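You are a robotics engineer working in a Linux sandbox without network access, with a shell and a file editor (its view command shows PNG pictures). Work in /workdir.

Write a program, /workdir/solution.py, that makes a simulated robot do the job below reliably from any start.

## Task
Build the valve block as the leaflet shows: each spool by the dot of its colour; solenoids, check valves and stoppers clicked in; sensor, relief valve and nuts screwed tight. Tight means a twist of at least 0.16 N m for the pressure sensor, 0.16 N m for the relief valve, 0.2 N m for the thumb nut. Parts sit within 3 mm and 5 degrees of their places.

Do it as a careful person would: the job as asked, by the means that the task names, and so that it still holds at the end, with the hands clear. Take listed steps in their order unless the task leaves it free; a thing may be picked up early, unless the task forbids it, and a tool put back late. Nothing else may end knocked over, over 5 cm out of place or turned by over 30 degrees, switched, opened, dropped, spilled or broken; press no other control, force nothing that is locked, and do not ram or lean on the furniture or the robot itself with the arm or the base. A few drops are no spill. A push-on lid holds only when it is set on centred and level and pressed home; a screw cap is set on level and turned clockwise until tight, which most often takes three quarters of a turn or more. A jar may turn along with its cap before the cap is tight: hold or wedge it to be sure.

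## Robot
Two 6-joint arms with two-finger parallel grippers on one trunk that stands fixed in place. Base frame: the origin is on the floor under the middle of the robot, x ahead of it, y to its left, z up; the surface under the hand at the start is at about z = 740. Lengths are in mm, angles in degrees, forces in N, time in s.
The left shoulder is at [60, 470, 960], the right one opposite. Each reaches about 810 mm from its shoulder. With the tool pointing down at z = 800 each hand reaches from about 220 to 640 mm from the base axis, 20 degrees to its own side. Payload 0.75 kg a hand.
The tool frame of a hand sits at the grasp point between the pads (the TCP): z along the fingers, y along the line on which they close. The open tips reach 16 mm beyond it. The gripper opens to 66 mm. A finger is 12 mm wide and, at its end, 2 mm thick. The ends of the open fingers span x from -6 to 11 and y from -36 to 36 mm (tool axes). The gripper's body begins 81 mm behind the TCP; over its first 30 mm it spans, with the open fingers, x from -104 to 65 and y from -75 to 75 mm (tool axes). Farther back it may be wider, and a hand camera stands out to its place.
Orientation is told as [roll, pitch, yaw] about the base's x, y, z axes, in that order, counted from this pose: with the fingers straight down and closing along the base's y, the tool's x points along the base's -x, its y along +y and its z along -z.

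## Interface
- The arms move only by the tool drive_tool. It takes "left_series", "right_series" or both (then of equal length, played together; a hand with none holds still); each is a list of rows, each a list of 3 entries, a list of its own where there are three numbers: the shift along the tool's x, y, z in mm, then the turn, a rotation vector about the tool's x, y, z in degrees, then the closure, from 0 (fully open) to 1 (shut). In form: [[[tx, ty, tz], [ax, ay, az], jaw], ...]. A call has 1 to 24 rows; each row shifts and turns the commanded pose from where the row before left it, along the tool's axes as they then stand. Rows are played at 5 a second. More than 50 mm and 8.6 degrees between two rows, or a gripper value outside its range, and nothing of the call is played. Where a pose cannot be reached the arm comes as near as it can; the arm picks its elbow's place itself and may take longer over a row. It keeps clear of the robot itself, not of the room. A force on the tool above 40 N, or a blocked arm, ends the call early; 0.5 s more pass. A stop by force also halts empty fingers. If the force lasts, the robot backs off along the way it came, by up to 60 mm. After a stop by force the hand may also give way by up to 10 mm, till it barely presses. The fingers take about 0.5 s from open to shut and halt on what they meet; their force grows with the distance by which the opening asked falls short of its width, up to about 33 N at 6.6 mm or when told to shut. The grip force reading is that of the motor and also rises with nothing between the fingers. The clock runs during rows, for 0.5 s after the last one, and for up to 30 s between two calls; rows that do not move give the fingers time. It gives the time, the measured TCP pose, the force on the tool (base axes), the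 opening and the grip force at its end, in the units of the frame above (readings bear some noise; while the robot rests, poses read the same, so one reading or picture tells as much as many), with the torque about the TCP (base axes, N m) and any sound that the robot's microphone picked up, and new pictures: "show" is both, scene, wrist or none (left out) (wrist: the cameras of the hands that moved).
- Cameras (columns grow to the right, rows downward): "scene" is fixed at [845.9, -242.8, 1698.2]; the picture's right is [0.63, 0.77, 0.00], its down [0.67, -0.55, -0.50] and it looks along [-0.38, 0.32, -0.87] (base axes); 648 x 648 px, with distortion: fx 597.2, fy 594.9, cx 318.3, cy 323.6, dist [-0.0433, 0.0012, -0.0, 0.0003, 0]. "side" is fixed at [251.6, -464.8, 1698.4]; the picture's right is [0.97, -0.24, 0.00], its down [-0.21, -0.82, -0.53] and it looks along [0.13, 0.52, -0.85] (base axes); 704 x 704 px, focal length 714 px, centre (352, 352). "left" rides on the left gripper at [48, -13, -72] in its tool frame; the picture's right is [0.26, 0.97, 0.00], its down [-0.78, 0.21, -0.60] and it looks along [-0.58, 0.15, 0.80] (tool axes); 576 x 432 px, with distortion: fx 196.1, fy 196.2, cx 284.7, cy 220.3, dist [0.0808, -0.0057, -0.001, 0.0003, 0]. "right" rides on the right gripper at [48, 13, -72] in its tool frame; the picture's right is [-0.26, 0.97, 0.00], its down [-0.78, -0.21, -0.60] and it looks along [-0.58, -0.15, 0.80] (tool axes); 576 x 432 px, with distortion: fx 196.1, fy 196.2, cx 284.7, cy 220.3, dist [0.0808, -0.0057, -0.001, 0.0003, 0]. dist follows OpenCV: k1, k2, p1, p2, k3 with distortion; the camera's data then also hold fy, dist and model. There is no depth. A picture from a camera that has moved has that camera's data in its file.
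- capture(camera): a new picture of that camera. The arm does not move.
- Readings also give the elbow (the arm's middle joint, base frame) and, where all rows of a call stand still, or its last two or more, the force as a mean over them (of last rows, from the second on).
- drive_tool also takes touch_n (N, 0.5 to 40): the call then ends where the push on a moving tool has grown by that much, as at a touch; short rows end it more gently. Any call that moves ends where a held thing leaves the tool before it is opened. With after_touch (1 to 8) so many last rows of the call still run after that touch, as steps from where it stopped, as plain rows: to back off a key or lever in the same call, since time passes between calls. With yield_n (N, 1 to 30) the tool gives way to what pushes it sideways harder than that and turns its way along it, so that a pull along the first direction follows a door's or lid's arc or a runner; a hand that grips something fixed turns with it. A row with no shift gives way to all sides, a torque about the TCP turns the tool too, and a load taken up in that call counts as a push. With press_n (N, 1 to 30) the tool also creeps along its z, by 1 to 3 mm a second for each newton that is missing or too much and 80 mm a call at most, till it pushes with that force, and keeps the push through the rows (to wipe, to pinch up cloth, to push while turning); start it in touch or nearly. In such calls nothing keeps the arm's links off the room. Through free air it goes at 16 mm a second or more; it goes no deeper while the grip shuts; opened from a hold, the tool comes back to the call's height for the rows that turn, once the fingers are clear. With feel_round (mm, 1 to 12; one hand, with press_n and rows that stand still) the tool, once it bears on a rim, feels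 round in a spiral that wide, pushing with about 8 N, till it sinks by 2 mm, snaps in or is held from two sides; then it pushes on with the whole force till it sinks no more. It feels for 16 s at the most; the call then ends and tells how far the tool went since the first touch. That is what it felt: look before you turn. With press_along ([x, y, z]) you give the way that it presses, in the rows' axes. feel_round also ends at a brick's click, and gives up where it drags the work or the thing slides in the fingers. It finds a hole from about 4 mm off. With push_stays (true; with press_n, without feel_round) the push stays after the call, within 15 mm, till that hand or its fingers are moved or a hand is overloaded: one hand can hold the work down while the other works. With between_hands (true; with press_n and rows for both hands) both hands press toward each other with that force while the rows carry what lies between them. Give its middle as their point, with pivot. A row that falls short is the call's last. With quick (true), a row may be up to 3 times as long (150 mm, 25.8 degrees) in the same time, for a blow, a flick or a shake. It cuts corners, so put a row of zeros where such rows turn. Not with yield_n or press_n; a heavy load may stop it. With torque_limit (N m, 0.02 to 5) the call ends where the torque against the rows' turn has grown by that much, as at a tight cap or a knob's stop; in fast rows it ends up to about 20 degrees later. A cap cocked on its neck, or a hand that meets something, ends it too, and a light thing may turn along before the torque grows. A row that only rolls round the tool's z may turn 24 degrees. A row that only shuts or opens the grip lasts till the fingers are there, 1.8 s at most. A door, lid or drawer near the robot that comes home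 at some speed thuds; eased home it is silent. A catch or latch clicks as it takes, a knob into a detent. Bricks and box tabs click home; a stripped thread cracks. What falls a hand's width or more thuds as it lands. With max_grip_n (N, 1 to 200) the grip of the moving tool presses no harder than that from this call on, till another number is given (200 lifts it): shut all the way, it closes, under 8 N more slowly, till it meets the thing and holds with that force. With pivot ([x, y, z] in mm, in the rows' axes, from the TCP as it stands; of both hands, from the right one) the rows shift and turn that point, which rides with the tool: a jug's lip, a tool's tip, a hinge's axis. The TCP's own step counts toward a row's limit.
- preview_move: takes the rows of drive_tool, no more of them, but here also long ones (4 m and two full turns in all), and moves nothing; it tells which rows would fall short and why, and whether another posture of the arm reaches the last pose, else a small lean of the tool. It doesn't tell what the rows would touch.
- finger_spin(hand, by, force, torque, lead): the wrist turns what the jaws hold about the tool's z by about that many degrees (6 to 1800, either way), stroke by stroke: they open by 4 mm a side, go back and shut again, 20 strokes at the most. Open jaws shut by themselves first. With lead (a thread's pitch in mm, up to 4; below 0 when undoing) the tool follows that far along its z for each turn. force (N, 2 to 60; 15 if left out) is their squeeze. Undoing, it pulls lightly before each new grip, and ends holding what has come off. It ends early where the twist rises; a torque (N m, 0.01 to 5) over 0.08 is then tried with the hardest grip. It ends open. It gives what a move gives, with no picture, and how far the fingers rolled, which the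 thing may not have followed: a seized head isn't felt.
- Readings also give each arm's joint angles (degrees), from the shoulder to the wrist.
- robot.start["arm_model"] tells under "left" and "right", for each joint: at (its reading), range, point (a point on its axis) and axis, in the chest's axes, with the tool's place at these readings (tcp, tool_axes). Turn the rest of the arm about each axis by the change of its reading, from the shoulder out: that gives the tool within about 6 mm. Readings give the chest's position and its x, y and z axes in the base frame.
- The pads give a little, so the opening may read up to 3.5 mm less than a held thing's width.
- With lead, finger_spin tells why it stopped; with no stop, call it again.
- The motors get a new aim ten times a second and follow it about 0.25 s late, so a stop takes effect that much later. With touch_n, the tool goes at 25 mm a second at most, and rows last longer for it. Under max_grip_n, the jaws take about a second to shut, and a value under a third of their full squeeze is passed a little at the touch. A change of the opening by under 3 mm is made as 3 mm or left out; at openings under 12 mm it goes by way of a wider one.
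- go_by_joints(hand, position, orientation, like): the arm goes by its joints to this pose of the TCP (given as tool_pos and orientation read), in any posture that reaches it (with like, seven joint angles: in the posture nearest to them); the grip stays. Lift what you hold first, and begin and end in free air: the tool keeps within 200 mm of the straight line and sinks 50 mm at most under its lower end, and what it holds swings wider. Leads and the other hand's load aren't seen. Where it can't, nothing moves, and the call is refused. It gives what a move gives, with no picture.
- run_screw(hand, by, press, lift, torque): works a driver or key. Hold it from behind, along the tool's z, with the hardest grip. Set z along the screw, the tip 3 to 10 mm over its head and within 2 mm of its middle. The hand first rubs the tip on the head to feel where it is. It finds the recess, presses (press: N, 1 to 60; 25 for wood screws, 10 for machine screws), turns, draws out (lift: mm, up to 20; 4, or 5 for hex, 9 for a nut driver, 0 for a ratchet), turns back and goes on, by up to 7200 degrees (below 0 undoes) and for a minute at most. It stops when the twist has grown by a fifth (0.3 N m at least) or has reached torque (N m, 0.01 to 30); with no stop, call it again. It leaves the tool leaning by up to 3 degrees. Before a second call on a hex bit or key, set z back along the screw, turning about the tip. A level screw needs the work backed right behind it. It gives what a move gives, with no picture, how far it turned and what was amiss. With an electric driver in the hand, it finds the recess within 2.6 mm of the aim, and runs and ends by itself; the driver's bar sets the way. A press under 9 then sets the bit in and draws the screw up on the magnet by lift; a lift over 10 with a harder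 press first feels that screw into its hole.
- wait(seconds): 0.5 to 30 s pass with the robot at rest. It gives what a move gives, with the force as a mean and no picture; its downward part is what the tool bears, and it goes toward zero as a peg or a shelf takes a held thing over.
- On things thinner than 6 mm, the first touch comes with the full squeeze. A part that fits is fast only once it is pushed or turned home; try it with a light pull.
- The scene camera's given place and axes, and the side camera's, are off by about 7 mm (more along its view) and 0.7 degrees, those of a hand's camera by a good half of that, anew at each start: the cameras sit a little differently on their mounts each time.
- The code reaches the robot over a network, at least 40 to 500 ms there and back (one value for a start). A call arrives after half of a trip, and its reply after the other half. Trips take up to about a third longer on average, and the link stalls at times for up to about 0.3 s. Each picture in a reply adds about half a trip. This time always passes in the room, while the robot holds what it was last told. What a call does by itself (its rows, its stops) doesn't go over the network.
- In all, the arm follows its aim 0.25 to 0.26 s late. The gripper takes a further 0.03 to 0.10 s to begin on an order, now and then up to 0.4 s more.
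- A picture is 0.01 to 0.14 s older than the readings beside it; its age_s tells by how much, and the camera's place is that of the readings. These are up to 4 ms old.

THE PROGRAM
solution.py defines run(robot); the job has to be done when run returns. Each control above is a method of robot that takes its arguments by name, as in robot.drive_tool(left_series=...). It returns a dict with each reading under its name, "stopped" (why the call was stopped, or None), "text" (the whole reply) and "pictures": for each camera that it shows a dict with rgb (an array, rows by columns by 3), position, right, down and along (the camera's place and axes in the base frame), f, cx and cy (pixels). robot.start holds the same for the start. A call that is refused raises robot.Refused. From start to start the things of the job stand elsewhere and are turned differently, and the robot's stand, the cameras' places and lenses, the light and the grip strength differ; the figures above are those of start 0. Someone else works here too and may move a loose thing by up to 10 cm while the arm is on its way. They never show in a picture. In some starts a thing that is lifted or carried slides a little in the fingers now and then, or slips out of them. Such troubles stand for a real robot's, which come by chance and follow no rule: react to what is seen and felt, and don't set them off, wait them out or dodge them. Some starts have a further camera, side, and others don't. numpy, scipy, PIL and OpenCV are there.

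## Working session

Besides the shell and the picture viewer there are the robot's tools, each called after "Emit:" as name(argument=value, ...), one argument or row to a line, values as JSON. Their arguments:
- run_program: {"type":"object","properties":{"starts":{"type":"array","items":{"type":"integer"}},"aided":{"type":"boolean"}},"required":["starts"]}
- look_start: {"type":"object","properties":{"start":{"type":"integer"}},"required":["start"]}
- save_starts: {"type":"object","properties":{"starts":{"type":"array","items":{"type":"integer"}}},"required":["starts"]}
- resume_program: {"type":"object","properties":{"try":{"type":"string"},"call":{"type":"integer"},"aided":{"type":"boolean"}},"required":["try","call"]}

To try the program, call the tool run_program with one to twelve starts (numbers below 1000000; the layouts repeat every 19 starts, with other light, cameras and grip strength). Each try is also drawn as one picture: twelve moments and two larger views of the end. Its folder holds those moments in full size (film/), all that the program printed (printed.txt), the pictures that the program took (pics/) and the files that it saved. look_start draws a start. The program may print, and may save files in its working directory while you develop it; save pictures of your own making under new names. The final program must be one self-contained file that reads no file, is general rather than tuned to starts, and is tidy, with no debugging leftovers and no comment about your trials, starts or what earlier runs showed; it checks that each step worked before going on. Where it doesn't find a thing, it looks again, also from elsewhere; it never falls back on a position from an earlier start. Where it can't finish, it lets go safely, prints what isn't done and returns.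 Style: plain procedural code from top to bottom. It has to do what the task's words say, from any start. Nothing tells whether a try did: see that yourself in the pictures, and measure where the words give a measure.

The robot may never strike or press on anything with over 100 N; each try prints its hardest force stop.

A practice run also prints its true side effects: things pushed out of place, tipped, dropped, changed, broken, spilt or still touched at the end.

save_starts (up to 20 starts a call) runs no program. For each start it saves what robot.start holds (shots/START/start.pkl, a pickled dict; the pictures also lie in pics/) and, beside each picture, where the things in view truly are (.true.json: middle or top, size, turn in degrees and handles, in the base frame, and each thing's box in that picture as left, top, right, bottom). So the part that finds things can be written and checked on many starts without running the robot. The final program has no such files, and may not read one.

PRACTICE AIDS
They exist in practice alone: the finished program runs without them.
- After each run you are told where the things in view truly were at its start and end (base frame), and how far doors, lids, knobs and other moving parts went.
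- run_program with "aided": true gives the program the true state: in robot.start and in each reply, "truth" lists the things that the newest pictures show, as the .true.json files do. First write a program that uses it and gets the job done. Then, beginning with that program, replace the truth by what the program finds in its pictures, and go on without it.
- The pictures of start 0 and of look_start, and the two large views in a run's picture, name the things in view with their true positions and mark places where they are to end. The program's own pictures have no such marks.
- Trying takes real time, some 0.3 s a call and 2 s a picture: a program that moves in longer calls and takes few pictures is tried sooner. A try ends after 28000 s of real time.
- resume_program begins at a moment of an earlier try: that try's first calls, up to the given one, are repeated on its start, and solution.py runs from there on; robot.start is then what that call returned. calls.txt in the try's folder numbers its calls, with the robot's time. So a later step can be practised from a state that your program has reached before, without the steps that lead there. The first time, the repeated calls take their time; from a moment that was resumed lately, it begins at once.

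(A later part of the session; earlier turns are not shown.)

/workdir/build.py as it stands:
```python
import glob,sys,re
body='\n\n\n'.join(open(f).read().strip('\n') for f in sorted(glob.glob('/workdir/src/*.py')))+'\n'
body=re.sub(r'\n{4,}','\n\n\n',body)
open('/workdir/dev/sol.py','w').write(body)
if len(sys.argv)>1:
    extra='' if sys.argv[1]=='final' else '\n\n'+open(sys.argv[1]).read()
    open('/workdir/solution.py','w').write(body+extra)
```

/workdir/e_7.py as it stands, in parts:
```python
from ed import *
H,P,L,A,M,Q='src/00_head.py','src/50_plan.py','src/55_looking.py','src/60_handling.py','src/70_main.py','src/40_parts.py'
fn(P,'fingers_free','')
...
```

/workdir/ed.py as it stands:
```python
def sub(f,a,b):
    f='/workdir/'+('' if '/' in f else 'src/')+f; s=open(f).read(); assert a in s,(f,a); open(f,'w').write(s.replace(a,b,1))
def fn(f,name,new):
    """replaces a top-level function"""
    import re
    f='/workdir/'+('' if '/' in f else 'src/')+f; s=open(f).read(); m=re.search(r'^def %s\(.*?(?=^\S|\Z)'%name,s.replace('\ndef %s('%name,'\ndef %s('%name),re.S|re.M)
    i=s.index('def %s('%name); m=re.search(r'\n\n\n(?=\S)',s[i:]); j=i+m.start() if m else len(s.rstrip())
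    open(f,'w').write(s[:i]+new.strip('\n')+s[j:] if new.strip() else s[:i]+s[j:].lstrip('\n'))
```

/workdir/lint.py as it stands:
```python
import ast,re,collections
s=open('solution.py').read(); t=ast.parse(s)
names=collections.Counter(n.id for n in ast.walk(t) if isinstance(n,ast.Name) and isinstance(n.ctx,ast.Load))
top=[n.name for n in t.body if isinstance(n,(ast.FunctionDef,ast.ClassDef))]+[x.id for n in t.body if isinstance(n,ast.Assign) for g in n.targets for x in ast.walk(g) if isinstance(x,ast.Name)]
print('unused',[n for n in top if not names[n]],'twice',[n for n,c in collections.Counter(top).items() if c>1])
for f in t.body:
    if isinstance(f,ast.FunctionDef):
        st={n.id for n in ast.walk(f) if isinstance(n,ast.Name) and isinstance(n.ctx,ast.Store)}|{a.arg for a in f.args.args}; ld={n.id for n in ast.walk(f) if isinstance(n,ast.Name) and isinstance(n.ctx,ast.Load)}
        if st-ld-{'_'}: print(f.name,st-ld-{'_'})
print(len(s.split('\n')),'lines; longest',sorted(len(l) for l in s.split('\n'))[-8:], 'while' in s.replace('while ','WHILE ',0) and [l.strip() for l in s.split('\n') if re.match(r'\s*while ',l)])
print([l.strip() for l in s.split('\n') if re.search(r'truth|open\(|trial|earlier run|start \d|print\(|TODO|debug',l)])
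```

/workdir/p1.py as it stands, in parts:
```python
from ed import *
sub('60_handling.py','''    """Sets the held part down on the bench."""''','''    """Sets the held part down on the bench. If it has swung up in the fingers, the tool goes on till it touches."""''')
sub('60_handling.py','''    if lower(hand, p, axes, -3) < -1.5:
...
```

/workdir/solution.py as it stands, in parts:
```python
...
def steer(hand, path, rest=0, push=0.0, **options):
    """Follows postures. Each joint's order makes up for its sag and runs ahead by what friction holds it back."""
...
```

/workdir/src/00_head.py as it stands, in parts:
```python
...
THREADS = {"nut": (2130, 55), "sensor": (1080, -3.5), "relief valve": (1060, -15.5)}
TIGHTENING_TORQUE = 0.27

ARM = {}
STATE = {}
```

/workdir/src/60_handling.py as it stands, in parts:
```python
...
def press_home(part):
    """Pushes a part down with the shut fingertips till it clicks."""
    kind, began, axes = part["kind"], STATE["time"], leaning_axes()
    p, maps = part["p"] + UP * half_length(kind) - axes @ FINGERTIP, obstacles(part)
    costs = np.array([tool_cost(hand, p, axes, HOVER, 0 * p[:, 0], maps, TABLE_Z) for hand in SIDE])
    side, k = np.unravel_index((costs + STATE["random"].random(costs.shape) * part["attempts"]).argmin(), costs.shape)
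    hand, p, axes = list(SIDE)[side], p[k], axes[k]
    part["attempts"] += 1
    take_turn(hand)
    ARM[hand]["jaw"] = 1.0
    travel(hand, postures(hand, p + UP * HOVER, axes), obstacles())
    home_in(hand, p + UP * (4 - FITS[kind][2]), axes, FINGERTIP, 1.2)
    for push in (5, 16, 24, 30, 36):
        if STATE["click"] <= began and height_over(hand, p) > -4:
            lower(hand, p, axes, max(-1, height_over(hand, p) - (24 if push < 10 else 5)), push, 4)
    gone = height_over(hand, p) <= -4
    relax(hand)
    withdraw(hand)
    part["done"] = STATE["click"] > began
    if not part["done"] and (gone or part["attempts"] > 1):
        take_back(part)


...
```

```bash
cd /workdir; grep -n "screw_tight" runs/043_start139/log.txt; awk '/screw_tight <nut/{f++} f==2' runs/043_start139/log.txt | cut -c1-150 | head -48; echo; awk '/screw_tight <nut/{f++} f==1' runs/043_start139/log.txt | cut -c1-150 | sed -n 50,76p
```

```text
433:[246|526]  screw_tight <nut 468,-2,865 t0 y0>
631:[377|788]  screw_tight <nut 471,190,865 t0 y0>
746:[454|967]  screw_tight <sensor 421,184,820 t0 y0>
834:[521|1090]  screw_tight <relief valve 418,4,810 t0 y0>
879:[561|1172] END rss 279 {'survey': 21, 'fetch_early': 2, 'best_move': 13, 'review': 7, 'look_before': 17, 'take_up': 6, 'find_hole': 0, 'lead_in': 1, 'held_by_hole': 0, 'put_in': 6, 'do_step': 47, 'put_down': 0, 'turning_grasp': 1, 'screw_tight': 3, 'inspect': 1, 'take_back': 1, 'search': 1}
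[377|788]  screw_tight <nut 471,190,865 t0 y0>
[377|788]   turning_grasp <nut 471,190,865 t0 y0>
[377|788]    = turning_grasp [3] 
[378|791]   . l 8 25.7,95.7,125.8 m 2.4,-0.0,-1.2 F 4,-2,0 T-0.06 w33.8     
[379|792]   . l 6 24.6,96.2,103.5 m 1.3,0.5,1.5 F 1,0,1 T-0.08 w33.8     
[380|794]   . l 7 22.3,94.9,100.4 m -1.0,-0.8,-1.6 F -1,-1,-0 T-0.06 w33.8     
[381|796]   . l 7 25.2,95.7,103.2 m 1.9,-0.0,1.2 F -0,-1,0 T0.01 w33.8     
[382|798]   . l 5 24.7,95.9,82.6 m 1.4,0.2,0.6 F 0,-1,1 T-0.02 w33.8     
[383|801]   . l 13 24.2,96.6,81.4 m 0.8,0.9,1.0 F 2,-2,4 T-0.01 w25.4     
[384|805]   . l 14 23.3,95.7,81.7 m -0.0,0.0,1.4 F 0,0,-0 T0.00 w33.4     
[385|809]   . l 13 23.0,95.4,81.0 m -0.3,-0.3,1.6 F -2,2,3 T0.05 w25.2     
[386|812]   . l 14 23.1,95.5,81.0 m -0.2,-0.2,1.6 F -1,2,0 T0.01 w33.2     
[387|816]   . l 13 23.5,96.0,80.1 m 0.1,0.4,1.7 F -1,-0,5 T0.02 w25.2     
[388|820]   . l 14 23.0,95.3,80.3 m -0.3,-0.3,1.9 F -1,-0,-0 T-0.05 w33.2     
[389|823]   . l 13 22.7,95.3,79.1 m -0.6,-0.3,1.7 F -2,1,4 T0.03 w25.2     
[390|827]   . l 14 23.2,94.7,79.2 m -0.1,-1.0,1.7 F -0,-0,-1 T0.01 w33.2     
[391|831]   . l 13 23.9,96.2,78.0 m 0.5,0.5,1.5 F -1,1,4 T0.01 w25.2     
[392|834]   . l 14 23.3,95.4,78.0 m 0.0,-0.3,1.5 F 0,0,1 T-0.03 w33.2     
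[393|838]   . l 13 23.4,95.9,77.4 m 0.1,0.2,1.8 F -1,0,5 T0.03 w25.2     
[394|842]   . l 14 23.5,95.7,77.4 m 0.2,0.1,1.9 F 0,-0,-0 T-0.02 w33.2     
[395|845]   . l 13 23.0,95.7,76.5 m -0.3,-0.0,1.9 F -2,1,4 T0.08 w25.2     
[396|849]   . l 14 23.1,95.0,76.8 m -0.2,-0.7,2.2 F -0,2,0 T0.00 w33.2     
[397|855]   . l 24 23.2,95.8,76.2 m -0.1,0.1,2.5 F -2,1,8 T0.08 w25.2     
[398|858]   . l 14 23.2,95.8,75.8 m -0.1,0.1,2.1 F -3,3,7 T0.06 w25.2     
[399|862]   . l 14 23.6,95.7,76.3 m 0.2,0.0,2.6 F -2,1,0 T-0.04 w33.2     
[400|865]   . l 24 22.7,94.7,76.3 m -0.6,-1.0,2.6 F -0,0,-1 T-0.21 w24.6 stopped in row 9 (left hand): the torque grew by the amount asked; the comman
[401|866]   . l 0 22.7,94.7,76.3 m -0.6,-1.0,2.6 F 0,-1,-0 T0.03 w24.6     
[402|868]   . l 4 24.0,96.8,72.7 m 0.7,1.1,-0.6 F -0,-0,0 T0.02 w33.6     
[403|870]   . l 24 23.0,95.9,72.6 m -0.3,0.3,-0.7 F -0,-0,1 T-0.30 w24.8 stopped in row 6 (left hand): the torque grew by the amount asked; the comman
[404|871]   . l 0 23.0,95.9,72.6 m -0.4,0.3,-0.7 F 0,0,-1 T-0.05 w24.6     
[405|872]   . l 2 22.9,95.7,72.7 m -0.1,-0.2,0.1 F -0,0,-1 T0.03 w33.6     
[406|874]   . l 7 23.0,95.5,116.5 m 0.1,-0.1,-1.2 F 0,-0,-2 T0.01 w33.6    PIC 
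[406|874]   TURNED nut 2220.0 True
[406|874]  = do_step True 
[406|874] do_step [<strainer 421,184,784 t0 y0>]
[406|874]  best_move [<strainer 586,-250,764 t0 y0 sh0.34>] [<strainer 421,184,784 t0 y0>]
[406|874]   = best_move <right strainer 586,-250,764 b-53 cost 0/8 -> seat 421,184,784> 
[406|874]  look_before <right strainer 586,-250,764 b-53 cost 0/8 -> seat 421,184,784>
[407|875]   . r 0 -149.9,-654.1,222.7 m -2.3,-0.3,-0.5 F -1,-0,-0 T-0.02 w65.6     
[408|878]   . l 13 -147.3,467.7,221.9 m 0.3,1.6,-1.3 F 1,1,1 T0.01 w33.6     
[409|884]   . r 24 128.5,-333.8,46.9 m -0.8,3.9,1.6 F -5,-2,-0 T-0.02 w65.6     
[410|885]   . r 1 128.9,-333.6,46.9 m -0.4,4.1,1.5 F -2,-1,-0 T-0.02 w65.6    PIC 
[411|889]   . r 15 140.4,-349.2,36.4 m 1.5,-0.3,-0.4 F 4,0,-1 T0.09 w65.6    PIC 
[411|889]   review [2] <strainer 586,-250,764 t0 y0 sh0.34>
[411|889]    measure <strainer 586,-250,763 t0 y0 sh0.48 sn0.67> 2 nt
[411|889]   = look_before True 
[411|889]  take_up <right strainer 586,-250,763 b-53 cost 0/8 -> seat 421,184,784>
[412|892]   . r 6 140.0,-350.5,9.2 m 1.2,-1.8,1.0 F -2,-1,2 T0.04 w27.6     

[293|613]   . r 6 20.7,-100.6,74.5 m -0.1,-2.5,0.4 F -3,-5,-0 T-0.01 w33.2     
[294|615]   . r 5 17.1,-96.8,74.3 m -1.7,-0.3,0.6 F -4,-4,0 T0.06 w24.6     
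[295|617]   . r 6 23.3,-100.3,73.6 m 2.4,-2.2,-0.1 F -4,-4,-0 T0.00 w33.6     
[296|621]   . r 13 18.0,-96.8,73.4 m -0.8,-0.3,-0.0 F -3,-3,0 T0.06 w25.0     
[297|623]   . r 6 21.7,-99.1,74.5 m 0.9,-1.0,1.0 F -2,-2,0 T-0.02 w34.0     
[298|626]   . r 13 18.4,-96.7,74.3 m -0.4,-0.1,1.2 F -3,-4,-0 T0.07 w25.2     
[299|628]   . r 6 20.4,-100.8,73.7 m -0.5,-2.7,0.6 F -5,-4,-0 T-0.05 w33.2     
[300|632]   . r 13 16.7,-97.0,73.4 m -2.2,-0.5,0.3 F -4,-4,0 T0.07 w24.8     
[301|634]   . r 6 21.9,-100.5,73.3 m 1.1,-2.4,0.2 F -4,-4,0 T-0.05 w33.8     
[302|637]   . r 13 17.4,-97.3,72.8 m -1.5,-0.8,-0.2 F -3,-3,1 T0.09 w25.2     
[303|639]   . r 6 21.7,-100.5,72.0 m 0.8,-2.4,-1.0 F -5,-4,1 T-0.02 w33.2     
[304|643]   . r 13 18.0,-98.8,73.1 m -0.9,-2.2,0.1 F 1,2,4 T-0.18 w24.8 stopped in row 10 (right hand): the torque grew by the amount asked; the comma
[305|643]   . r 0 18.2,-99.0,73.1 m -0.6,-2.5,0.1 F 1,1,0 T0.06 w24.6     
[306|645]   . r 4 22.0,-101.3,72.3 m 1.1,-3.2,-0.8 F -4,-3,0 T-0.01 w33.6     
[307|646]   . r 13 21.6,-104.4,73.4 m 2.8,-7.9,0.3 F -5,-5,-1 T-0.23 w24.4 stopped in row 4 (right hand): the torque grew by the amount asked; the com
[308|647]   . r 0 21.9,-104.2,73.2 m 3.1,-7.7,0.1 F 3,3,3 T0.15 w24.4     
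[309|648]   . r 2 20.4,-100.3,73.6 m -0.5,-2.2,0.5 F -4,-5,-1 T-0.05 w33.2     
[310|650]   . r 14 20.9,-99.3,73.7 m 2.0,-2.8,0.6 F -2,-1,-3 T-0.07 w25.0 stopped in row 4 (right hand): the torque grew by the amount asked; the comm
[311|650]   . r 0 21.4,-99.5,73.4 m 2.6,-3.0,0.3 F 4,3,4 T0.17 w25.0     
[312|651]   . r 2 22.0,-99.6,73.8 m 0.6,-0.1,0.4 F 0,-0,0 T0.03 w34.0     
[313|653]   . r 7 22.2,-100.7,119.4 m 0.4,-1.0,0.7 F -3,-4,-1 T0.03 w34.0    PIC 
[313|653]   TURNED nut 2400.0 True
[313|653]  best_move [<nut 550,-345,753 t0 y0 sh0.66>] [<nut 471,190,857 t0 y0>]
[313|653]   = best_move <right nut 550,-345,753 b-60 cost 0/10 -> seat 471,190,857> 
[313|653]  look_before <right nut 550,-345,753 b-60 cost 0/10 -> seat 471,190,857>
[314|655]   . r 0 22.6,-100.5,123.4 m 0.8,-0.8,4.6 F -0,0,0 T-0.02 w34.0     
[315|658]   . r 11 106.8,-435.8,37.8 m -1.4,-1.6,2.8 F 2,1,-1 T-0.08 w66.0    PIC 
```

```bash
cd /workdir; python3 - <<'E'
from ed import *
sub('60_handling.py','''        ARM[hand]["jaw"] = 1.0
        reply = steer(hand, path[3::3] if quick else path[1:], pause=1, quick=quick, torque_limit=TIGHTENING_TORQUE)
''','''        limit = TIGHTENING_TORQUE if part["turned"] < whole + 400 else LEAST_TORQUE
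        ARM[hand]["jaw"] = 1.0
        reply = steer(hand, path[3::3] if quick else path[1:], pause=1, quick=quick, torque_limit=limit)
''')
sub('00_head.py','''TIGHTENING_TORQUE = 0.27
''','''TIGHTENING_TORQUE = 0.27
LEAST_TORQUE = 0.22  # asked for once a part has been turned well past its thread's length, as weak fingers may slip on it
''')
E
python3 build.py final; python3 lint.py; cp solution.py bak/final_4.py; cp -r src bak/src_l; diff bak/final_3.py solution.py; python3 -c "import ast;ast.parse(open('solution.py').read())"
```

```text
unused ['run'] twice []
2679 lines; longest [137, 137, 137, 139, 139, 139, 140, 140] []
['print("The %s is tight after %.0f degrees." % (kind, part["turned"]))', 'print("Trying again:", trouble)', 'print("Trying again:", trouble)', 'print("Trying again:", trouble)', 'print("Nothing is fitted:", trouble)', 'print("Not done: " + ", ".join(seat["kind"] for seat in left) if left else "The valve block is built.")']
114a115
> LEAST_TORQUE = 0.22  # asked for once a part has been turned well past its thread's length, as weak fingers may slip on it
2491a2493
>         limit = TIGHTENING_TORQUE if part["turned"] < whole + 400 else LEAST_TORQUE
2493c2495
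<         reply = steer(hand, path[3::3] if quick else path[1:], pause=1, quick=quick, torque_limit=TIGHTENING_TORQUE)
---
>         reply = steer(hand, path[3::3] if quick else path[1:], pause=1, quick=quick, torque_limit=limit)
2503c2505
<     if not gripped:
---
>     if not gripped and (part["turned"] < whole / 2 or part["attempts"] > 3):
```

Emit:
run_program(
  starts=[151,152,153,154,155,156,157,158,159,160,161,162],
)

```text
start 151: the program ran to its end; ended at 1591 s after 737 calls; force stops 1, the hardest at 40 N; side effects: none; picture: runs/044_start151/film.png
truly, at the start (base frame, mm): red spool middle [424.0, 386.0, 764.0], turned -100.0 degrees; blue spool middle [353.0, 354.0, 764.0], turned 9.0 degrees; red spool middle [368.0, 274.0, 764.0], turned -62.0 degrees; blue spool middle [460.0, 404.0, 768.0], turned -90.0 degrees; oil strainer middle [472.0, -364.0, 763.0], turned 60.0 degrees; retaining strap middle [320.0, 100.0, 758.0], turned -90.0 degrees; shift solenoid middle [386.0, 548.0, 754.0], turned -52.0 degrees; shift solenoid middle [625.0, 357.0, 754.0], turned -79.0 degrees; shift solenoid middle [572.0, 145.0, 754.0], turned -14.0 degrees; shift solenoid middle [583.0, -1.0, 754.0], turned -64.0 degrees; check valve middle [350.0, -43.0, 748.0], turned 71.0 degrees; port stopper middle [263.0, -215.0, 751.0], turned -160.0 degrees; thumb nut middle [372.0, -175.0, 753.0], turned 147.0 degrees; check valve middle [458.0, -178.0, 759.0], turned -90.0 degrees; port stopper middle [430.0, -333.0, 750.0], turned 48.0 degrees; thumb nut middle [604.0, -197.0, 753.0], turned -176.0 degrees
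truly, at the end (base frame, mm): red spool middle [467.0, 78.0, 784.0], turned -128.0 degrees; blue spool middle [467.0, 122.0, 784.0], turned -6.0 degrees; red spool middle [467.0, 166.0, 784.0], turned -85.0 degrees; blue spool middle [467.0, 34.0, 784.0], turned -134.0 degrees; oil strainer middle [417.0, 190.0, 784.0], turned -13.0 degrees; retaining strap middle [467.0, 100.0, 840.0], turned -90.0 degrees; shift solenoid middle [467.0, 78.0, 820.0], turned 60.0 degrees; shift solenoid middle [467.0, 122.0, 820.0], turned 71.0 degrees; shift solenoid middle [467.0, 34.0, 820.0], turned 35.0 degrees; shift solenoid middle [467.0, 166.0, 820.0], turned -114.0 degrees; check valve middle [417.0, 46.0, 793.0], turned -180.0 degrees; port stopper middle [417.0, 82.0, 798.0], turned 73.0 degrees; thumb nut middle [467.0, 4.0, 857.0], turned 118.0 degrees; check valve middle [417.0, 154.0, 793.0], turned 28.0 degrees; port stopper middle [417.0, 118.0, 798.0], turned 49.0 degrees; thumb nut middle [467.0, 196.0, 857.0], turned -161.0 degrees
Trying again: the fingers did not get down beside the solenoid
Trying again: the fingers did not get down beside the solenoid
Trying again: the fingers did not get down beside the solenoid
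Trying again: the fingers did not get down beside the solenoid
Trying again: the fingers did not get down beside the solenoid
Trying again: the fingers did not get down beside the solenoid
Trying again: the fingers did not get down beside the solenoid
The nut is tight after 2258 degrees.
The nut is tight after 2235 degrees.
The sensor is tight after 1110 degrees.
The relief valve is tight after 1095 degrees.
The valve block is built.

start 152: the program ran to its end; ended at 1616 s after 686 calls; force stops 1, the hardest at 40 N; side effects: none; picture: runs/044_start152/film.png
truly, at the start (base frame, mm): red spool middle [460.0, 346.0, 768.0], turned -90.0 degrees; blue spool middle [609.0, 486.0, 764.0], turned -44.0 degrees; red spool middle [485.0, 253.0, 764.0], turned -166.0 degrees; blue spool middle [460.0, 404.0, 768.0], turned -90.0 degrees; oil strainer middle [553.0, 138.0, 763.0], turned -94.0 degrees; retaining strap middle [320.0, 100.0, 758.0], turned -90.0 degrees; shift solenoid middle [675.0, 340.0, 754.0], turned -20.0 degrees; shift solenoid middle [277.0, 328.0, 754.0], turned 5.0 degrees; shift solenoid middle [353.0, 258.0, 754.0], turned 97.0 degrees; shift solenoid middle [598.0, 97.0, 754.0], turned -82.0 degrees; check valve middle [363.0, -65.0, 748.0], turned -12.0 degrees; port stopper middle [543.0, 52.0, 751.0], turned -148.0 degrees; thumb nut middle [305.0, -83.0, 753.0], turned -144.0 degrees; check valve middle [357.0, -234.0, 748.0], turned -83.0 degrees; port stopper middle [344.0, -133.0, 751.0], turned -49.0 degrees; thumb nut middle [351.0, -300.0, 753.0], turned -10.0 degrees
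truly, at the end (base frame, mm): red spool middle [467.0, 78.0, 784.0], turned -120.0 degrees; red spool middle [467.0, 166.0, 784.0], turned 135.0 degrees; oil strainer middle [417.0, 190.0, 784.0], turned -95.0 degrees; retaining strap middle [467.0, 100.0, 840.0], turned -90.0 degrees; shift solenoid middle [467.0, 166.0, 820.0], turned 79.0 degrees; shift solenoid middle [467.0, 78.0, 820.0], turned 60.0 degrees; shift solenoid middle [467.0, 122.0, 820.0], turned 82.0 degrees; shift solenoid middle [467.0, 34.0, 820.0], turned -57.0 degrees; check valve middle [417.0, 154.0, 793.0], turned -125.0 degrees; port stopper middle [417.0, 82.0, 798.0], turned -141.0 degrees; thumb nut middle [467.0, 4.0, 857.0], turned 152.0 degrees; check valve middle [417.0, 46.0, 793.0], turned 173.0 degrees; port stopper middle [417.0, 118.0, 798.0], turned -34.0 degrees; thumb nut middle [467.0, 196.0, 857.0], turned -156.0 degrees; pressure sensor middle [417.0, 190.0, 815.0], turned -114.0 degrees; relief valve middle [417.0, 10.0, 803.0], turned -104.0 degrees
The nut is tight after 2220 degrees.
The nut is tight after 2182 degrees.
The sensor is tight after 1095 degrees.
The relief valve is tight after 1095 degrees.
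The valve block is built.

start 153: the program ran to its end; ended at 1680 s after 667 calls; force stops 0; side effects: none; picture: runs/044_start153/film.png
truly, at the start (base frame, mm): red spool middle [349.0, 332.0, 764.0], turned 165.0 degrees; blue spool middle [370.0, 419.0, 764.0], turned 121.0 degrees; red spool middle [368.0, 186.0, 764.0], turned -119.0 degrees; blue spool middle [353.0, 379.0, 764.0], turned 154.0 degrees; oil strainer middle [675.0, -264.0, 763.0], turned 76.0 degrees; retaining strap middle [370.0, 50.0, 758.0], turned -90.0 degrees; shift solenoid middle [476.0, 512.0, 754.0], turned -144.0 degrees; shift solenoid middle [600.0, 33.0, 754.0], turned -49.0 degrees; shift solenoid middle [628.0, 163.0, 754.0], turned 68.0 degrees; shift solenoid middle [690.0, 484.0, 754.0], turned 23.0 degrees; check valve middle [413.0, -194.0, 748.0], turned 9.0 degrees; port stopper middle [654.0, -91.0, 751.0], turned 47.0 degrees; thumb nut middle [412.0, -35.0, 753.0], turned 58.0 degrees; check valve middle [354.0, -219.0, 748.0], turned 99.0 degrees; port stopper middle [686.0, -328.0, 751.0], turned 32.0 degrees; thumb nut middle [556.0, -380.0, 753.0], turned 92.0 degrees
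truly, at the end (base frame, mm): red spool middle [517.0, 28.0, 784.0], turned -16.0 degrees; red spool middle [517.0, 116.0, 784.0], turned -165.0 degrees; oil strainer middle [467.0, 140.0, 784.0], turned 88.0 degrees; retaining strap middle [517.0, 51.0, 840.0], turned -90.0 degrees; shift solenoid middle [517.0, 72.0, 820.0], turned -158.0 degrees; shift solenoid middle [517.0, -16.0, 820.0], turned 120.0 degrees; shift solenoid middle [517.0, 28.0, 820.0], turned -146.0 degrees; shift solenoid middle [517.0, 116.0, 820.0], turned 54.0 degrees; check valve middle [467.0, -4.0, 793.0], turned 171.0 degrees; port stopper middle [467.0, 68.0, 798.0], turned 68.0 degrees; thumb nut middle [517.0, 146.0, 857.0], turned 85.0 degrees; check valve middle [467.0, 104.0, 793.0], turned -115.0 degrees; port stopper middle [467.0, 32.0, 798.0], turned 67.0 degrees; thumb nut middle [517.0, -46.0, 857.0], turned 106.0 degrees; pressure sensor middle [467.0, 140.0, 815.0], turned -151.0 degrees; relief valve middle [467.0, -40.0, 803.0], turned -82.0 degrees
The nut is tight after 2295 degrees.
The nut is tight after 2258 degrees.
The sensor is tight after 1102 degrees.
The relief valve is tight after 1080 degrees.
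The valve block is built.

start 154: the program ran to its end; ended at 1446 s after 634 calls; force stops 0; side effects: none; picture: runs/044_start154/film.png
truly, at the start (base frame, mm): red spool middle [377.0, 124.0, 764.0], turned -147.0 degrees; blue spool middle [346.0, 316.0, 764.0], turned -95.0 degrees; red spool middle [362.0, 9.0, 764.0], turned -95.0 degrees; blue spool middle [277.0, 120.0, 764.0], turned 116.0 degrees; oil strainer middle [277.0, -314.0, 763.0], turned 135.0 degrees; retaining strap middle [320.0, -100.0, 758.0], turned -90.0 degrees; shift solenoid middle [540.0, 329.0, 754.0], turned 47.0 degrees; shift solenoid middle [329.0, 134.0, 754.0], turned 102.0 degrees; shift solenoid middle [598.0, -138.0, 754.0], turned 9.0 degrees; shift solenoid middle [556.0, -43.0, 754.0], turned -116.0 degrees; check valve middle [371.0, -250.0, 748.0], turned -98.0 degrees; port stopper middle [319.0, -362.0, 751.0], turned 158.0 degrees; thumb nut middle [489.0, -444.0, 769.0], turned 170.0 degrees; check valve middle [304.0, -245.0, 748.0], turned 11.0 degrees; port stopper middle [362.0, -425.0, 751.0], turned 135.0 degrees; thumb nut middle [519.0, -496.0, 769.0], turned 130.0 degrees
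truly, at the end (base frame, mm): red spool middle [467.0, -34.0, 784.0], turned -162.0 degrees; blue spool middle [467.0, -166.0, 784.0], turned 33.0 degrees; red spool middle [467.0, -122.0, 784.0], turned -116.0 degrees; blue spool middle [467.0, -78.0, 784.0], turned 95.0 degrees; oil strainer middle [417.0, -10.0, 784.0], turned -104.0 degrees; retaining strap middle [467.0, -100.0, 840.0], turned -90.0 degrees; shift solenoid middle [467.0, -78.0, 820.0], turned -119.0 degrees; shift solenoid middle [467.0, -34.0, 820.0], turned 69.0 degrees; shift solenoid middle [467.0, -122.0, 820.0], turned -80.0 degrees; shift solenoid middle [467.0, -166.0, 820.0], turned -72.0 degrees; check valve middle [417.0, -46.0, 794.0], turned -104.0 degrees; port stopper middle [417.0, -118.0, 798.0], turned 144.0 degrees; thumb nut middle [467.0, -4.0, 857.0], turned -175.0 degrees; check valve middle [417.0, -154.0, 793.0], turned 73.0 degrees; port stopper middle [417.0, -82.0, 798.0], turned 124.0 degrees; thumb nut middle [467.0, -196.0, 857.0], turned 134.0 degrees
The nut is tight after 2205 degrees.
The nut is tight after 2190 degrees.
The sensor is tight after 1095 degrees.
The relief valve is tight after 1102 degrees.
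The valve block is built.

start 155: the program ran to its end; ended at 1481 s after 690 calls; force stops 1, the hardest at 40 N; side effects: none; picture: runs/044_start155/film.png
truly, at the start (base frame, mm): red spool middle [356.0, 313.0, 764.0], turned -62.0 degrees; blue spool middle [485.0, 544.0, 764.0], turned -15.0 degrees; red spool middle [304.0, 273.0, 764.0], turned 112.0 degrees; blue spool middle [428.0, 545.0, 764.0], turned -6.0 degrees; oil strainer middle [612.0, 284.0, 763.0], turned 47.0 degrees; retaining strap middle [370.0, 150.0, 758.0], turned -90.0 degrees; shift solenoid middle [441.0, 631.0, 754.0], turned 91.0 degrees; shift solenoid middle [633.0, 129.0, 754.0], turned -51.0 degrees; shift solenoid middle [427.0, 315.0, 757.0], turned 104.0 degrees; shift solenoid middle [450.0, 456.0, 754.0], turned 140.0 degrees; check valve middle [462.0, -15.0, 748.0], turned 104.0 degrees; port stopper middle [578.0, 32.0, 751.0], turned -22.0 degrees; thumb nut middle [444.0, -57.0, 753.0], turned -19.0 degrees; check valve middle [375.0, -122.0, 748.0], turned -54.0 degrees; port stopper middle [634.0, 26.0, 751.0], turned -88.0 degrees; thumb nut middle [555.0, -210.0, 769.0], turned -164.0 degrees
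truly, at the end (base frame, mm): red spool middle [517.0, 216.0, 784.0], turned -85.0 degrees; blue spool middle [517.0, 84.0, 784.0], turned -71.0 degrees; red spool middle [517.0, 128.0, 784.0], turned 111.0 degrees; blue spool middle [517.0, 172.0, 784.0], turned -51.0 degrees; oil strainer middle [467.0, 240.0, 784.0], turned 60.0 degrees; retaining strap middle [517.0, 150.0, 840.0], turned -90.0 degrees; shift solenoid middle [517.0, 172.0, 820.0], turned -132.0 degrees; shift solenoid middle [517.0, 84.0, 820.0], turned 100.0 degrees; shift solenoid middle [517.0, 216.0, 820.0], turned 89.0 degrees; shift solenoid middle [517.0, 128.0, 820.0], turned -160.0 degrees; check valve middle [467.0, 96.0, 793.0], turned 109.0 degrees; port stopper middle [467.0, 168.0, 798.0], turned 19.0 degrees; thumb nut middle [517.0, 54.0, 857.0], turned -10.0 degrees; check valve middle [467.0, 204.0, 793.0], turned -105.0 degrees; port stopper middle [467.0, 132.0, 798.0], turned 76.0 degrees; thumb nut middle [517.0, 246.0, 857.0], turned -120.0 degrees
The nut is tight after 2212 degrees.
The nut is tight after 2205 degrees.
The sensor is tight after 1102 degrees.
The relief valve is tight after 1095 degrees.
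The valve block is built.

start 156: the program ran to its end; ended at 1534 s after 651 calls; force stops 0; side effects: none; picture: runs/044_start156/film.png
truly, at the start (base frame, mm): red spool middle [272.0, 103.0, 764.0], turned -126.0 degrees; blue spool middle [424.0, 271.0, 764.0], turned 86.0 degrees; red spool middle [346.0, 5.0, 764.0], turned -130.0 degrees; blue spool middle [203.0, 75.0, 764.0], turned -33.0 degrees; oil strainer middle [559.0, -85.0, 763.0], turned -75.0 degrees; retaining strap middle [270.0, -150.0, 758.0], turned -90.0 degrees; shift solenoid middle [293.0, 239.0, 754.0], turned -166.0 degrees; shift solenoid middle [523.0, 78.0, 754.0], turned -124.0 degrees; shift solenoid middle [533.0, 165.0, 754.0], turned 161.0 degrees; shift solenoid middle [519.0, -33.0, 754.0], turned -70.0 degrees; check valve middle [369.0, -412.0, 748.0], turned 75.0 degrees; port stopper middle [641.0, -456.0, 751.0], turned -108.0 degrees; thumb nut middle [504.0, -291.0, 753.0], turned -134.0 degrees; check valve middle [374.0, -476.0, 748.0], turned 86.0 degrees; port stopper middle [292.0, -391.0, 751.0], turned -116.0 degrees; thumb nut middle [428.0, -491.0, 769.0], turned -41.0 degrees
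truly, at the end (base frame, mm): red spool middle [417.0, -84.0, 784.0], turned -142.0 degrees; blue spool middle [417.0, -216.0, 784.0], turned 80.0 degrees; red spool middle [417.0, -172.0, 784.0], turned -153.0 degrees; blue spool middle [417.0, -128.0, 784.0], turned 26.0 degrees; oil strainer middle [367.0, -60.0, 784.0], turned -57.0 degrees; retaining strap middle [417.0, -150.0, 840.0], turned -90.0 degrees; shift solenoid middle [417.0, -172.0, 820.0], turned 152.0 degrees; shift solenoid middle [417.0, -216.0, 820.0], turned -74.0 degrees; shift solenoid middle [417.0, -84.0, 820.0], turned 87.0 degrees; shift solenoid middle [417.0, -128.0, 820.0], turned -117.0 degrees; check valve middle [367.0, -204.0, 793.0], turned -23.0 degrees; port stopper middle [367.0, -132.0, 798.0], turned -75.0 degrees; thumb nut middle [417.0, -54.0, 857.0], turned -149.0 degrees; check valve middle [367.0, -96.0, 793.0], turned -93.0 degrees; port stopper middle [367.0, -168.0, 798.0], turned -121.0 degrees; thumb nut middle [417.0, -246.0, 857.0], turned -47.0 degrees
Trying again: the blue spool slipped in the fingers
The nut is tight after 2212 degrees.
The nut is tight after 2190 degrees.
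The sensor is tight after 1110 degrees.
The relief valve is tight after 1088 degrees.
Trying again: the check valve slipped in the fingers
The valve block is built.

start 157: the program ran to its end; ended at 2488 s after 881 calls; force stops 0; side effects: none; picture: runs/044_start157/film.png
truly, at the start (base frame, mm): red spool middle [270.0, 344.0, 764.0], turned -62.0 degrees; blue spool middle [340.0, 469.0, 764.0], turned -165.0 degrees; red spool middle [365.0, 359.0, 764.0], turned -120.0 degrees; blue spool middle [382.0, 409.0, 764.0], turned 107.0 degrees; oil strainer middle [624.0, 175.0, 763.0], turned 9.0 degrees; retaining strap middle [320.0, 200.0, 758.0], turned -90.0 degrees; shift solenoid middle [622.0, 457.0, 754.0], turned -51.0 degrees; shift solenoid middle [566.0, 178.0, 754.0], turned -59.0 degrees; shift solenoid middle [565.0, 286.0, 754.0], turned -17.0 degrees; shift solenoid middle [276.0, 443.0, 754.0], turned 121.0 degrees; check valve middle [421.0, 32.0, 748.0], turned -112.0 degrees; port stopper middle [617.0, -66.0, 751.0], turned 166.0 degrees; thumb nut middle [469.0, -192.0, 769.0], turned -158.0 degrees; check valve middle [519.0, -50.0, 759.0], turned 80.0 degrees; port stopper middle [261.0, 132.0, 751.0], turned -178.0 degrees; thumb nut middle [478.0, -248.0, 753.0], turned 114.0 degrees
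truly, at the end (base frame, mm): red spool middle [467.0, 178.0, 784.0], turned -70.0 degrees; blue spool middle [467.0, 222.0, 784.0], turned 161.0 degrees; red spool middle [467.0, 266.0, 784.0], turned 174.0 degrees; blue spool middle [467.0, 134.0, 784.0], turned 30.0 degrees; oil strainer middle [417.0, 290.0, 784.0], turned 43.0 degrees; retaining strap middle [467.0, 200.0, 840.0], turned -90.0 degrees; shift solenoid middle [467.0, 178.0, 820.0], turned -114.0 degrees; shift solenoid middle [467.0, 134.0, 820.0], turned 78.0 degrees; shift solenoid middle [467.0, 266.0, 820.0], turned 96.0 degrees; shift solenoid middle [467.0, 222.0, 820.0], turned -126.0 degrees; check valve middle [417.0, 254.0, 794.0], turned -107.0 degrees; port stopper middle [617.0, -66.0, 751.0], turned 166.0 degrees; thumb nut middle [467.0, 296.0, 857.0], turned -121.0 degrees; check valve middle [519.0, -50.0, 759.0], turned 80.0 degrees; port stopper middle [261.0, 132.0, 751.0], turned -178.0 degrees; thumb nut middle [467.0, 104.0, 857.0], turned 9.0 degrees
Trying again: the blue spool slipped in the fingers
Trying again: the blue spool slipped in the fingers
The nut is tight after 2190 degrees.
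Trying again: the arm was stopped on its way: stopped in row 7 (right hand): the held thing left the tool; the commanded pose is now the measured one
The nut is tight after 2182 degrees.
The sensor is tight after 1095 degrees.
The relief valve is tight after 1110 degrees.
Not done: check valve, stopper, stopper

start 158: the program ran to its end; ended at 1550 s after 719 calls; force stops 0; side effects: none; picture: runs/044_start158/film.png
truly, at the start (base frame, mm): red spool middle [353.0, 356.0, 764.0], turned -17.0 degrees; blue spool middle [372.0, 556.0, 764.0], turned -135.0 degrees; red spool middle [388.0, 295.0, 764.0], turned -86.0 degrees; blue spool middle [361.0, 409.0, 764.0], turned 171.0 degrees; oil strainer middle [590.0, -241.0, 763.0], turned 7.0 degrees; retaining strap middle [320.0, 100.0, 758.0], turned -90.0 degrees; shift solenoid middle [367.0, 231.0, 754.0], turned 88.0 degrees; shift solenoid middle [581.0, 360.0, 754.0], turned -48.0 degrees; shift solenoid middle [584.0, 302.0, 754.0], turned -31.0 degrees; shift solenoid middle [314.0, 284.0, 754.0], turned 77.0 degrees; check valve middle [458.0, -130.0, 759.0], turned -90.0 degrees; port stopper middle [338.0, -223.0, 751.0], turned -70.0 degrees; thumb nut middle [396.0, -126.0, 753.0], turned -20.0 degrees; check valve middle [416.0, -214.0, 748.0], turned -135.0 degrees; port stopper middle [702.0, -274.0, 751.0], turned -106.0 degrees; thumb nut middle [555.0, -338.0, 753.0], turned 18.0 degrees
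truly, at the end (base frame, mm): red spool middle [467.0, 78.0, 784.0], turned -38.0 degrees; blue spool middle [467.0, 122.0, 784.0], turned 172.0 degrees; red spool middle [467.0, 166.0, 784.0], turned -107.0 degrees; blue spool middle [467.0, 34.0, 784.0], turned -68.0 degrees; oil strainer middle [417.0, 190.0, 784.0], turned 107.0 degrees; retaining strap middle [467.0, 100.0, 840.0], turned -90.0 degrees; shift solenoid middle [467.0, 78.0, 820.0], turned -178.0 degrees; shift solenoid middle [467.0, 166.0, 820.0], turned 135.0 degrees; shift solenoid middle [467.0, 122.0, 820.0], turned 166.0 degrees; shift solenoid middle [467.0, 34.0, 820.0], turned 67.0 degrees; check valve middle [417.0, 154.0, 793.0], turned -166.0 degrees; port stopper middle [417.0, 82.0, 798.0], turned 84.0 degrees; thumb nut middle [467.0, 4.0, 857.0], turned -51.0 degrees; check valve middle [417.0, 46.0, 794.0], turned 153.0 degrees; port stopper middle [417.0, 118.0, 798.0], turned -86.0 degrees; thumb nut middle [467.0, 196.0, 857.0], turned -34.0 degrees
The nut is tight after 2302 degrees.
The nut is tight after 2198 degrees.
The sensor is tight after 1110 degrees.
The relief valve is tight after 1110 degrees.
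The valve block is built.

start 159: the program ran to its end; ended at 1653 s after 758 calls; force stops 2, the hardest at 45 N; side effects: none; picture: runs/044_start159/film.png
truly, at the start (base frame, mm): red spool middle [394.0, 100.0, 764.0], turned -50.0 degrees; blue spool middle [368.0, 393.0, 764.0], turned 112.0 degrees; red spool middle [336.0, 183.0, 764.0], turned 121.0 degrees; blue spool middle [437.0, 148.0, 764.0], turned -3.0 degrees; oil strainer middle [398.0, -191.0, 763.0], turned 37.0 degrees; retaining strap middle [370.0, -50.0, 758.0], turned -90.0 degrees; shift solenoid middle [334.0, 103.0, 754.0], turned 151.0 degrees; shift solenoid middle [611.0, -12.0, 754.0], turned -48.0 degrees; shift solenoid middle [619.0, -160.0, 754.0], turned -137.0 degrees; shift solenoid middle [625.0, 370.0, 754.0], turned 86.0 degrees; check valve middle [306.0, -176.0, 748.0], turned 150.0 degrees; port stopper middle [671.0, -258.0, 751.0], turned -118.0 degrees; thumb nut middle [467.0, -337.0, 753.0], turned -24.0 degrees; check valve middle [378.0, -304.0, 748.0], turned -79.0 degrees; port stopper middle [546.0, -200.0, 755.0], turned 142.0 degrees; thumb nut middle [592.0, -438.0, 769.0], turned 104.0 degrees
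truly, at the end (base frame, mm): red spool middle [517.0, -72.0, 784.0], turned -75.0 degrees; blue spool middle [517.0, -28.0, 784.0], turned -82.0 degrees; red spool middle [517.0, 16.0, 784.0], turned 98.0 degrees; blue spool middle [517.0, -116.0, 784.0], turned -100.0 degrees; oil strainer middle [467.0, 40.0, 784.0], turned 71.0 degrees; retaining strap middle [517.0, -50.0, 840.0], turned -90.0 degrees; shift solenoid middle [517.0, 16.0, 820.0], turned 100.0 degrees; shift solenoid middle [517.0, -28.0, 820.0], turned -144.0 degrees; shift solenoid middle [517.0, -116.0, 820.0], turned -38.0 degrees; shift solenoid middle [517.0, -72.0, 820.0], turned 137.0 degrees; check valve middle [467.0, -104.0, 793.0], turned 142.0 degrees; port stopper middle [467.0, -32.0, 798.0], turned -98.0 degrees; thumb nut middle [517.0, 46.0, 857.0], turned 166.0 degrees; check valve middle [467.0, 4.0, 793.0], turned -115.0 degrees; port stopper middle [467.0, -68.0, 798.0], turned 22.0 degrees; thumb nut middle [517.0, -146.0, 857.0], turned 106.0 degrees
Trying again: the solenoid can't be got at
The nut is tight after 2205 degrees.
The nut is tight after 2220 degrees.
The sensor is tight after 1095 degrees.
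The relief valve is tight after 1095 degrees.
Trying again: the stopper is not in its seat
The valve block is built.

start 160: the program ran to its end; ended at 1533 s after 727 calls; force stops 1, the hardest at 40 N; side effects: none; picture: runs/044_start160/film.png
truly, at the start (base frame, mm): red spool middle [291.0, 252.0, 764.0], turned 92.0 degrees; blue spool middle [455.0, 529.0, 764.0], turned 20.0 degrees; red spool middle [390.0, 274.0, 764.0], turned 11.0 degrees; blue spool middle [320.0, 383.0, 764.0], turned -161.0 degrees; oil strainer middle [406.0, -305.0, 763.0], turned -53.0 degrees; retaining strap middle [319.0, 100.0, 758.0], turned -88.0 degrees; shift solenoid middle [564.0, 85.0, 754.0], turned 29.0 degrees; shift solenoid middle [368.0, 521.0, 754.0], turned 87.0 degrees; shift solenoid middle [343.0, 214.0, 754.0], turned -172.0 degrees; shift solenoid middle [338.0, 300.0, 754.0], turned 107.0 degrees; check valve middle [371.0, -37.0, 748.0], turned 63.0 degrees; port stopper middle [347.0, -260.0, 751.0], turned 9.0 degrees; thumb nut middle [477.0, -198.0, 769.0], turned 129.0 degrees; check valve middle [293.0, -189.0, 748.0], turned 53.0 degrees; port stopper middle [559.0, -215.0, 751.0], turned 140.0 degrees; thumb nut middle [546.0, -38.0, 753.0], turned -112.0 degrees
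truly, at the end (base frame, mm): red spool middle [467.0, 166.0, 784.0], turned 48.0 degrees; blue spool middle [467.0, 122.0, 784.0], turned -25.0 degrees; red spool middle [467.0, 78.0, 784.0], turned -8.0 degrees; blue spool middle [467.0, 34.0, 784.0], turned -49.0 degrees; oil strainer middle [417.0, 190.0, 784.0], turned 107.0 degrees; retaining strap middle [467.0, 100.0, 840.0], turned -90.0 degrees; shift solenoid middle [467.0, 166.0, 820.0], turned 102.0 degrees; shift solenoid middle [467.0, 34.0, 820.0], turned 68.0 degrees; shift solenoid middle [467.0, 78.0, 820.0], turned -61.0 degrees; shift solenoid middle [467.0, 122.0, 820.0], turned -135.0 degrees; check valve middle [417.0, 154.0, 793.0], turned -157.0 degrees; port stopper middle [417.0, 82.0, 798.0], turned 148.0 degrees; thumb nut middle [467.0, 4.0, 857.0], turned 95.0 degrees; check valve middle [417.0, 46.0, 793.0], turned 147.0 degrees; port stopper middle [417.0, 118.0, 798.0], turned -158.0 degrees; thumb nut middle [467.0, 196.0, 857.0], turned -134.0 degrees
The nut is tight after 2250 degrees.
The nut is tight after 2205 degrees.
The sensor is tight after 1080 degrees.
The relief valve is tight after 1095 degrees.
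The valve block is built.

start 161: the program ran to its end; ended at 1489 s after 676 calls; force stops 0; side effects: none; picture: runs/044_start161/film.png
truly, at the start (base frame, mm): red spool middle [381.0, 208.0, 764.0], turned 73.0 degrees; blue spool middle [392.0, 436.0, 764.0], turned -103.0 degrees; red spool middle [510.0, 238.0, 768.0], turned -90.0 degrees; blue spool middle [453.0, 342.0, 764.0], turned 123.0 degrees; oil strainer middle [324.0, -359.0, 763.0], turned 111.0 degrees; retaining strap middle [370.0, 50.0, 758.0], turned -90.0 degrees; shift solenoid middle [328.0, 440.0, 754.0], turned -133.0 degrees; shift solenoid middle [615.0, 256.0, 754.0], turned -2.0 degrees; shift solenoid middle [450.0, 210.0, 757.0], turned -165.0 degrees; shift solenoid middle [741.0, 422.0, 754.0], turned 35.0 degrees; check valve middle [467.0, -194.0, 748.0], turned -122.0 degrees; port stopper middle [422.0, -202.0, 751.0], turned 151.0 degrees; thumb nut middle [533.0, -183.0, 769.0], turned -46.0 degrees; check valve middle [508.0, -228.0, 759.0], turned -90.0 degrees; port stopper middle [368.0, -92.0, 751.0], turned 162.0 degrees; thumb nut middle [372.0, -180.0, 753.0], turned 172.0 degrees
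truly, at the end (base frame, mm): red spool middle [517.0, 116.0, 784.0], turned 20.0 degrees; blue spool middle [517.0, -16.0, 784.0], turned 15.0 degrees; red spool middle [517.0, 28.0, 784.0], turned -99.0 degrees; blue spool middle [517.0, 72.0, 784.0], turned 98.0 degrees; oil strainer middle [467.0, 140.0, 784.0], turned -23.0 degrees; retaining strap middle [517.0, 50.0, 840.0], turned -90.0 degrees; shift solenoid middle [517.0, -16.0, 820.0], turned 113.0 degrees; shift solenoid middle [517.0, 28.0, 820.0], turned 109.0 degrees; shift solenoid middle [517.0, 72.0, 820.0], turned -61.0 degrees; shift solenoid middle [517.0, 116.0, 820.0], turned 102.0 degrees; check valve middle [467.0, -4.0, 794.0], turned -169.0 degrees; port stopper middle [467.0, 32.0, 798.0], turned 23.0 degrees; thumb nut middle [517.0, -46.0, 857.0], turned -93.0 degrees; check valve middle [467.0, 104.0, 794.0], turned -2.0 degrees; port stopper middle [467.0, 68.0, 798.0], turned 176.0 degrees; thumb nut middle [517.0, 146.0, 857.0], turned -88.0 degrees
The nut is tight after 2272 degrees.
The nut is tight after 2190 degrees.
The sensor is tight after 1095 degrees.
Trying again: the relief valve slipped in the fingers
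The relief valve is tight after 1110 degrees.
Trying again: the check valve slipped in the fingers
The valve block is built.

start 162: the program ran to its end; ended at 1507 s after 663 calls; force stops 0; side effects: none; picture: runs/044_start162/film.png
truly, at the start (base frame, mm): red spool middle [341.0, 62.0, 764.0], turned -148.0 degrees; blue spool middle [373.0, 256.0, 764.0], turned -48.0 degrees; red spool middle [267.0, -10.0, 764.0], turned -67.0 degrees; blue spool middle [521.0, 231.0, 764.0], turned 88.0 degrees; oil strainer middle [348.0, -210.0, 759.0], turned 89.0 degrees; retaining strap middle [320.0, -200.0, 758.0], turned -90.0 degrees; shift solenoid middle [708.0, 148.0, 754.0], turned -29.0 degrees; shift solenoid middle [598.0, -131.0, 754.0], turned 100.0 degrees; shift solenoid middle [559.0, -239.0, 754.0], turned 18.0 degrees; shift solenoid middle [611.0, 136.0, 754.0], turned 161.0 degrees; check valve middle [402.0, -356.0, 748.0], turned -40.0 degrees; port stopper middle [382.0, -532.0, 751.0], turned -44.0 degrees; thumb nut middle [574.0, -322.0, 753.0], turned 31.0 degrees; check valve middle [458.0, -478.0, 759.0], turned -90.0 degrees; port stopper middle [343.0, -408.0, 751.0], turned 29.0 degrees; thumb nut middle [313.0, -358.0, 753.0], turned 30.0 degrees
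truly, at the end (base frame, mm): red spool middle [467.0, -222.0, 784.0], turned -105.0 degrees; blue spool middle [467.0, -178.0, 784.0], turned 35.0 degrees; oil strainer middle [417.0, -110.0, 784.0], turned 129.0 degrees; retaining strap middle [467.0, -200.0, 840.0], turned -90.0 degrees; shift solenoid middle [467.0, -222.0, 820.0], turned -86.0 degrees; shift solenoid middle [467.0, -178.0, 820.0], turned -19.0 degrees; shift solenoid middle [467.0, -266.0, 820.0], turned 101.0 degrees; shift solenoid middle [467.0, -134.0, 820.0], turned 97.0 degrees; check valve middle [417.0, -146.0, 794.0], turned -101.0 degrees; port stopper middle [417.0, -182.0, 798.0], turned -6.0 degrees; thumb nut middle [467.0, -104.0, 857.0], turned 25.0 degrees; check valve middle [417.0, -254.0, 793.0], turned 39.0 degrees; port stopper middle [417.0, -218.0, 798.0], turned 156.0 degrees; thumb nut middle [467.0, -296.0, 857.0], turned -6.0 degrees; pressure sensor middle [417.0, -110.0, 815.0], turned 57.0 degrees; relief valve middle [417.0, -290.0, 803.0], turned -70.0 degrees
The nut is tight after 2212 degrees.
The nut is tight after 2220 degrees.
The sensor is tight after 1102 degrees.
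The relief valve is tight after 1095 degrees.
The valve block is built.
```

```bash
cd /workdir; cmp solution.py bak/final_4.py && echo same; python3 endview.py 044; ls runs/044_start157/pics/*.png | sed 's/.*\///' | sort -n | awk -F_ '$1>640' | tr '\n' ' ' | cut -c1-2500; echo; tail -3 runs/044_start157/calls.txt
```

```text
same
641_right.png 645_left.png 646_left.png 647_left.png 649_right.png 650_right.png 654_left.png 655_left.png 656_left.png 658_left.png 660_right.png 663_left.png 664_left.png 666_left.png 668_right.png 669_right.png 673_left.png 674_left.png 676_left.png 678_right.png 680_right.png 684_left.png 685_left.png 686_left.png 688_right.png 689_right.png 693_left.png 694_left.png 695_left.png 697_right.png 698_right.png 701_left.png 702_left.png 706_right.png 707_right.png 708_right.png 712_left.png 713_left.png 714_left.png 715_left.png 717_right.png 721_left.png 722_left.png 723_left.png 725_right.png 726_right.png 729_left.png 731_left.png 734_right.png 735_right.png 737_right.png 741_left.png 742_left.png 743_left.png 744_left.png 746_right.png 750_left.png 751_left.png 752_left.png 754_right.png 755_right.png 759_left.png 760_left.png 761_left.png 762_left.png 764_right.png 768_left.png 769_left.png 771_left.png 772_left.png 774_right.png 778_left.png 779_left.png 780_left.png 782_right.png 784_right.png 785_right.png 786_right.png 787_right.png 788_right.png 789_right.png 791_left.png 792_left.png 793_left.png 794_left.png 795_left.png 796_left.png 797_left.png 798_left.png 799_left.png 800_left.png 802_left.png 803_left.png 806_right.png 807_right.png 808_right.png 811_left.png 812_left.png 813_left.png 814_left.png 817_right.png 818_right.png 822_left.png 823_left.png 824_left.png 825_left.png 827_right.png 830_left.png 831_left.png 832_left.png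 833_left.png 834_left.png 836_right.png 840_left.png 841_left.png 843_left.png 844_left.png 847_right.png 851_left.png 852_left.png 853_left.png 855_right.png 856_right.png 857_right.png 861_left.png 862_left.png 863_left.png 865_right.png 866_right.png 870_left.png 871_left.png 872_left.png 874_right.png 875_right.png 876_right.png 877_right.png 878_right.png 879_right.png 881_right.png 882_right.png 884_left.png 885_left.png 886_left.png 887_left.png 888_left.png 889_left.png 890_left.png 891_left.png 892_left.png 893_left.png 894_left.png 897_left.png 898_left.png 899_left.png 900_left.png 902_right.png 906_left.png 907_left.png 909_left.png 911_right.png 912_right.png 916_left.png 917_left.png 920_left.png 922_right.png 923_right.png 927_left.png 928_left.png 930_left.png 932_right.png 933_right.png 937_left.png 938_left.png 940_left.png 942_right.png 943_right.png 947_left.png 948_left.png 

879 2480.3 s drive_tool
880 2486.5 s drive_tool
881 2488.2 s drive_tool
```

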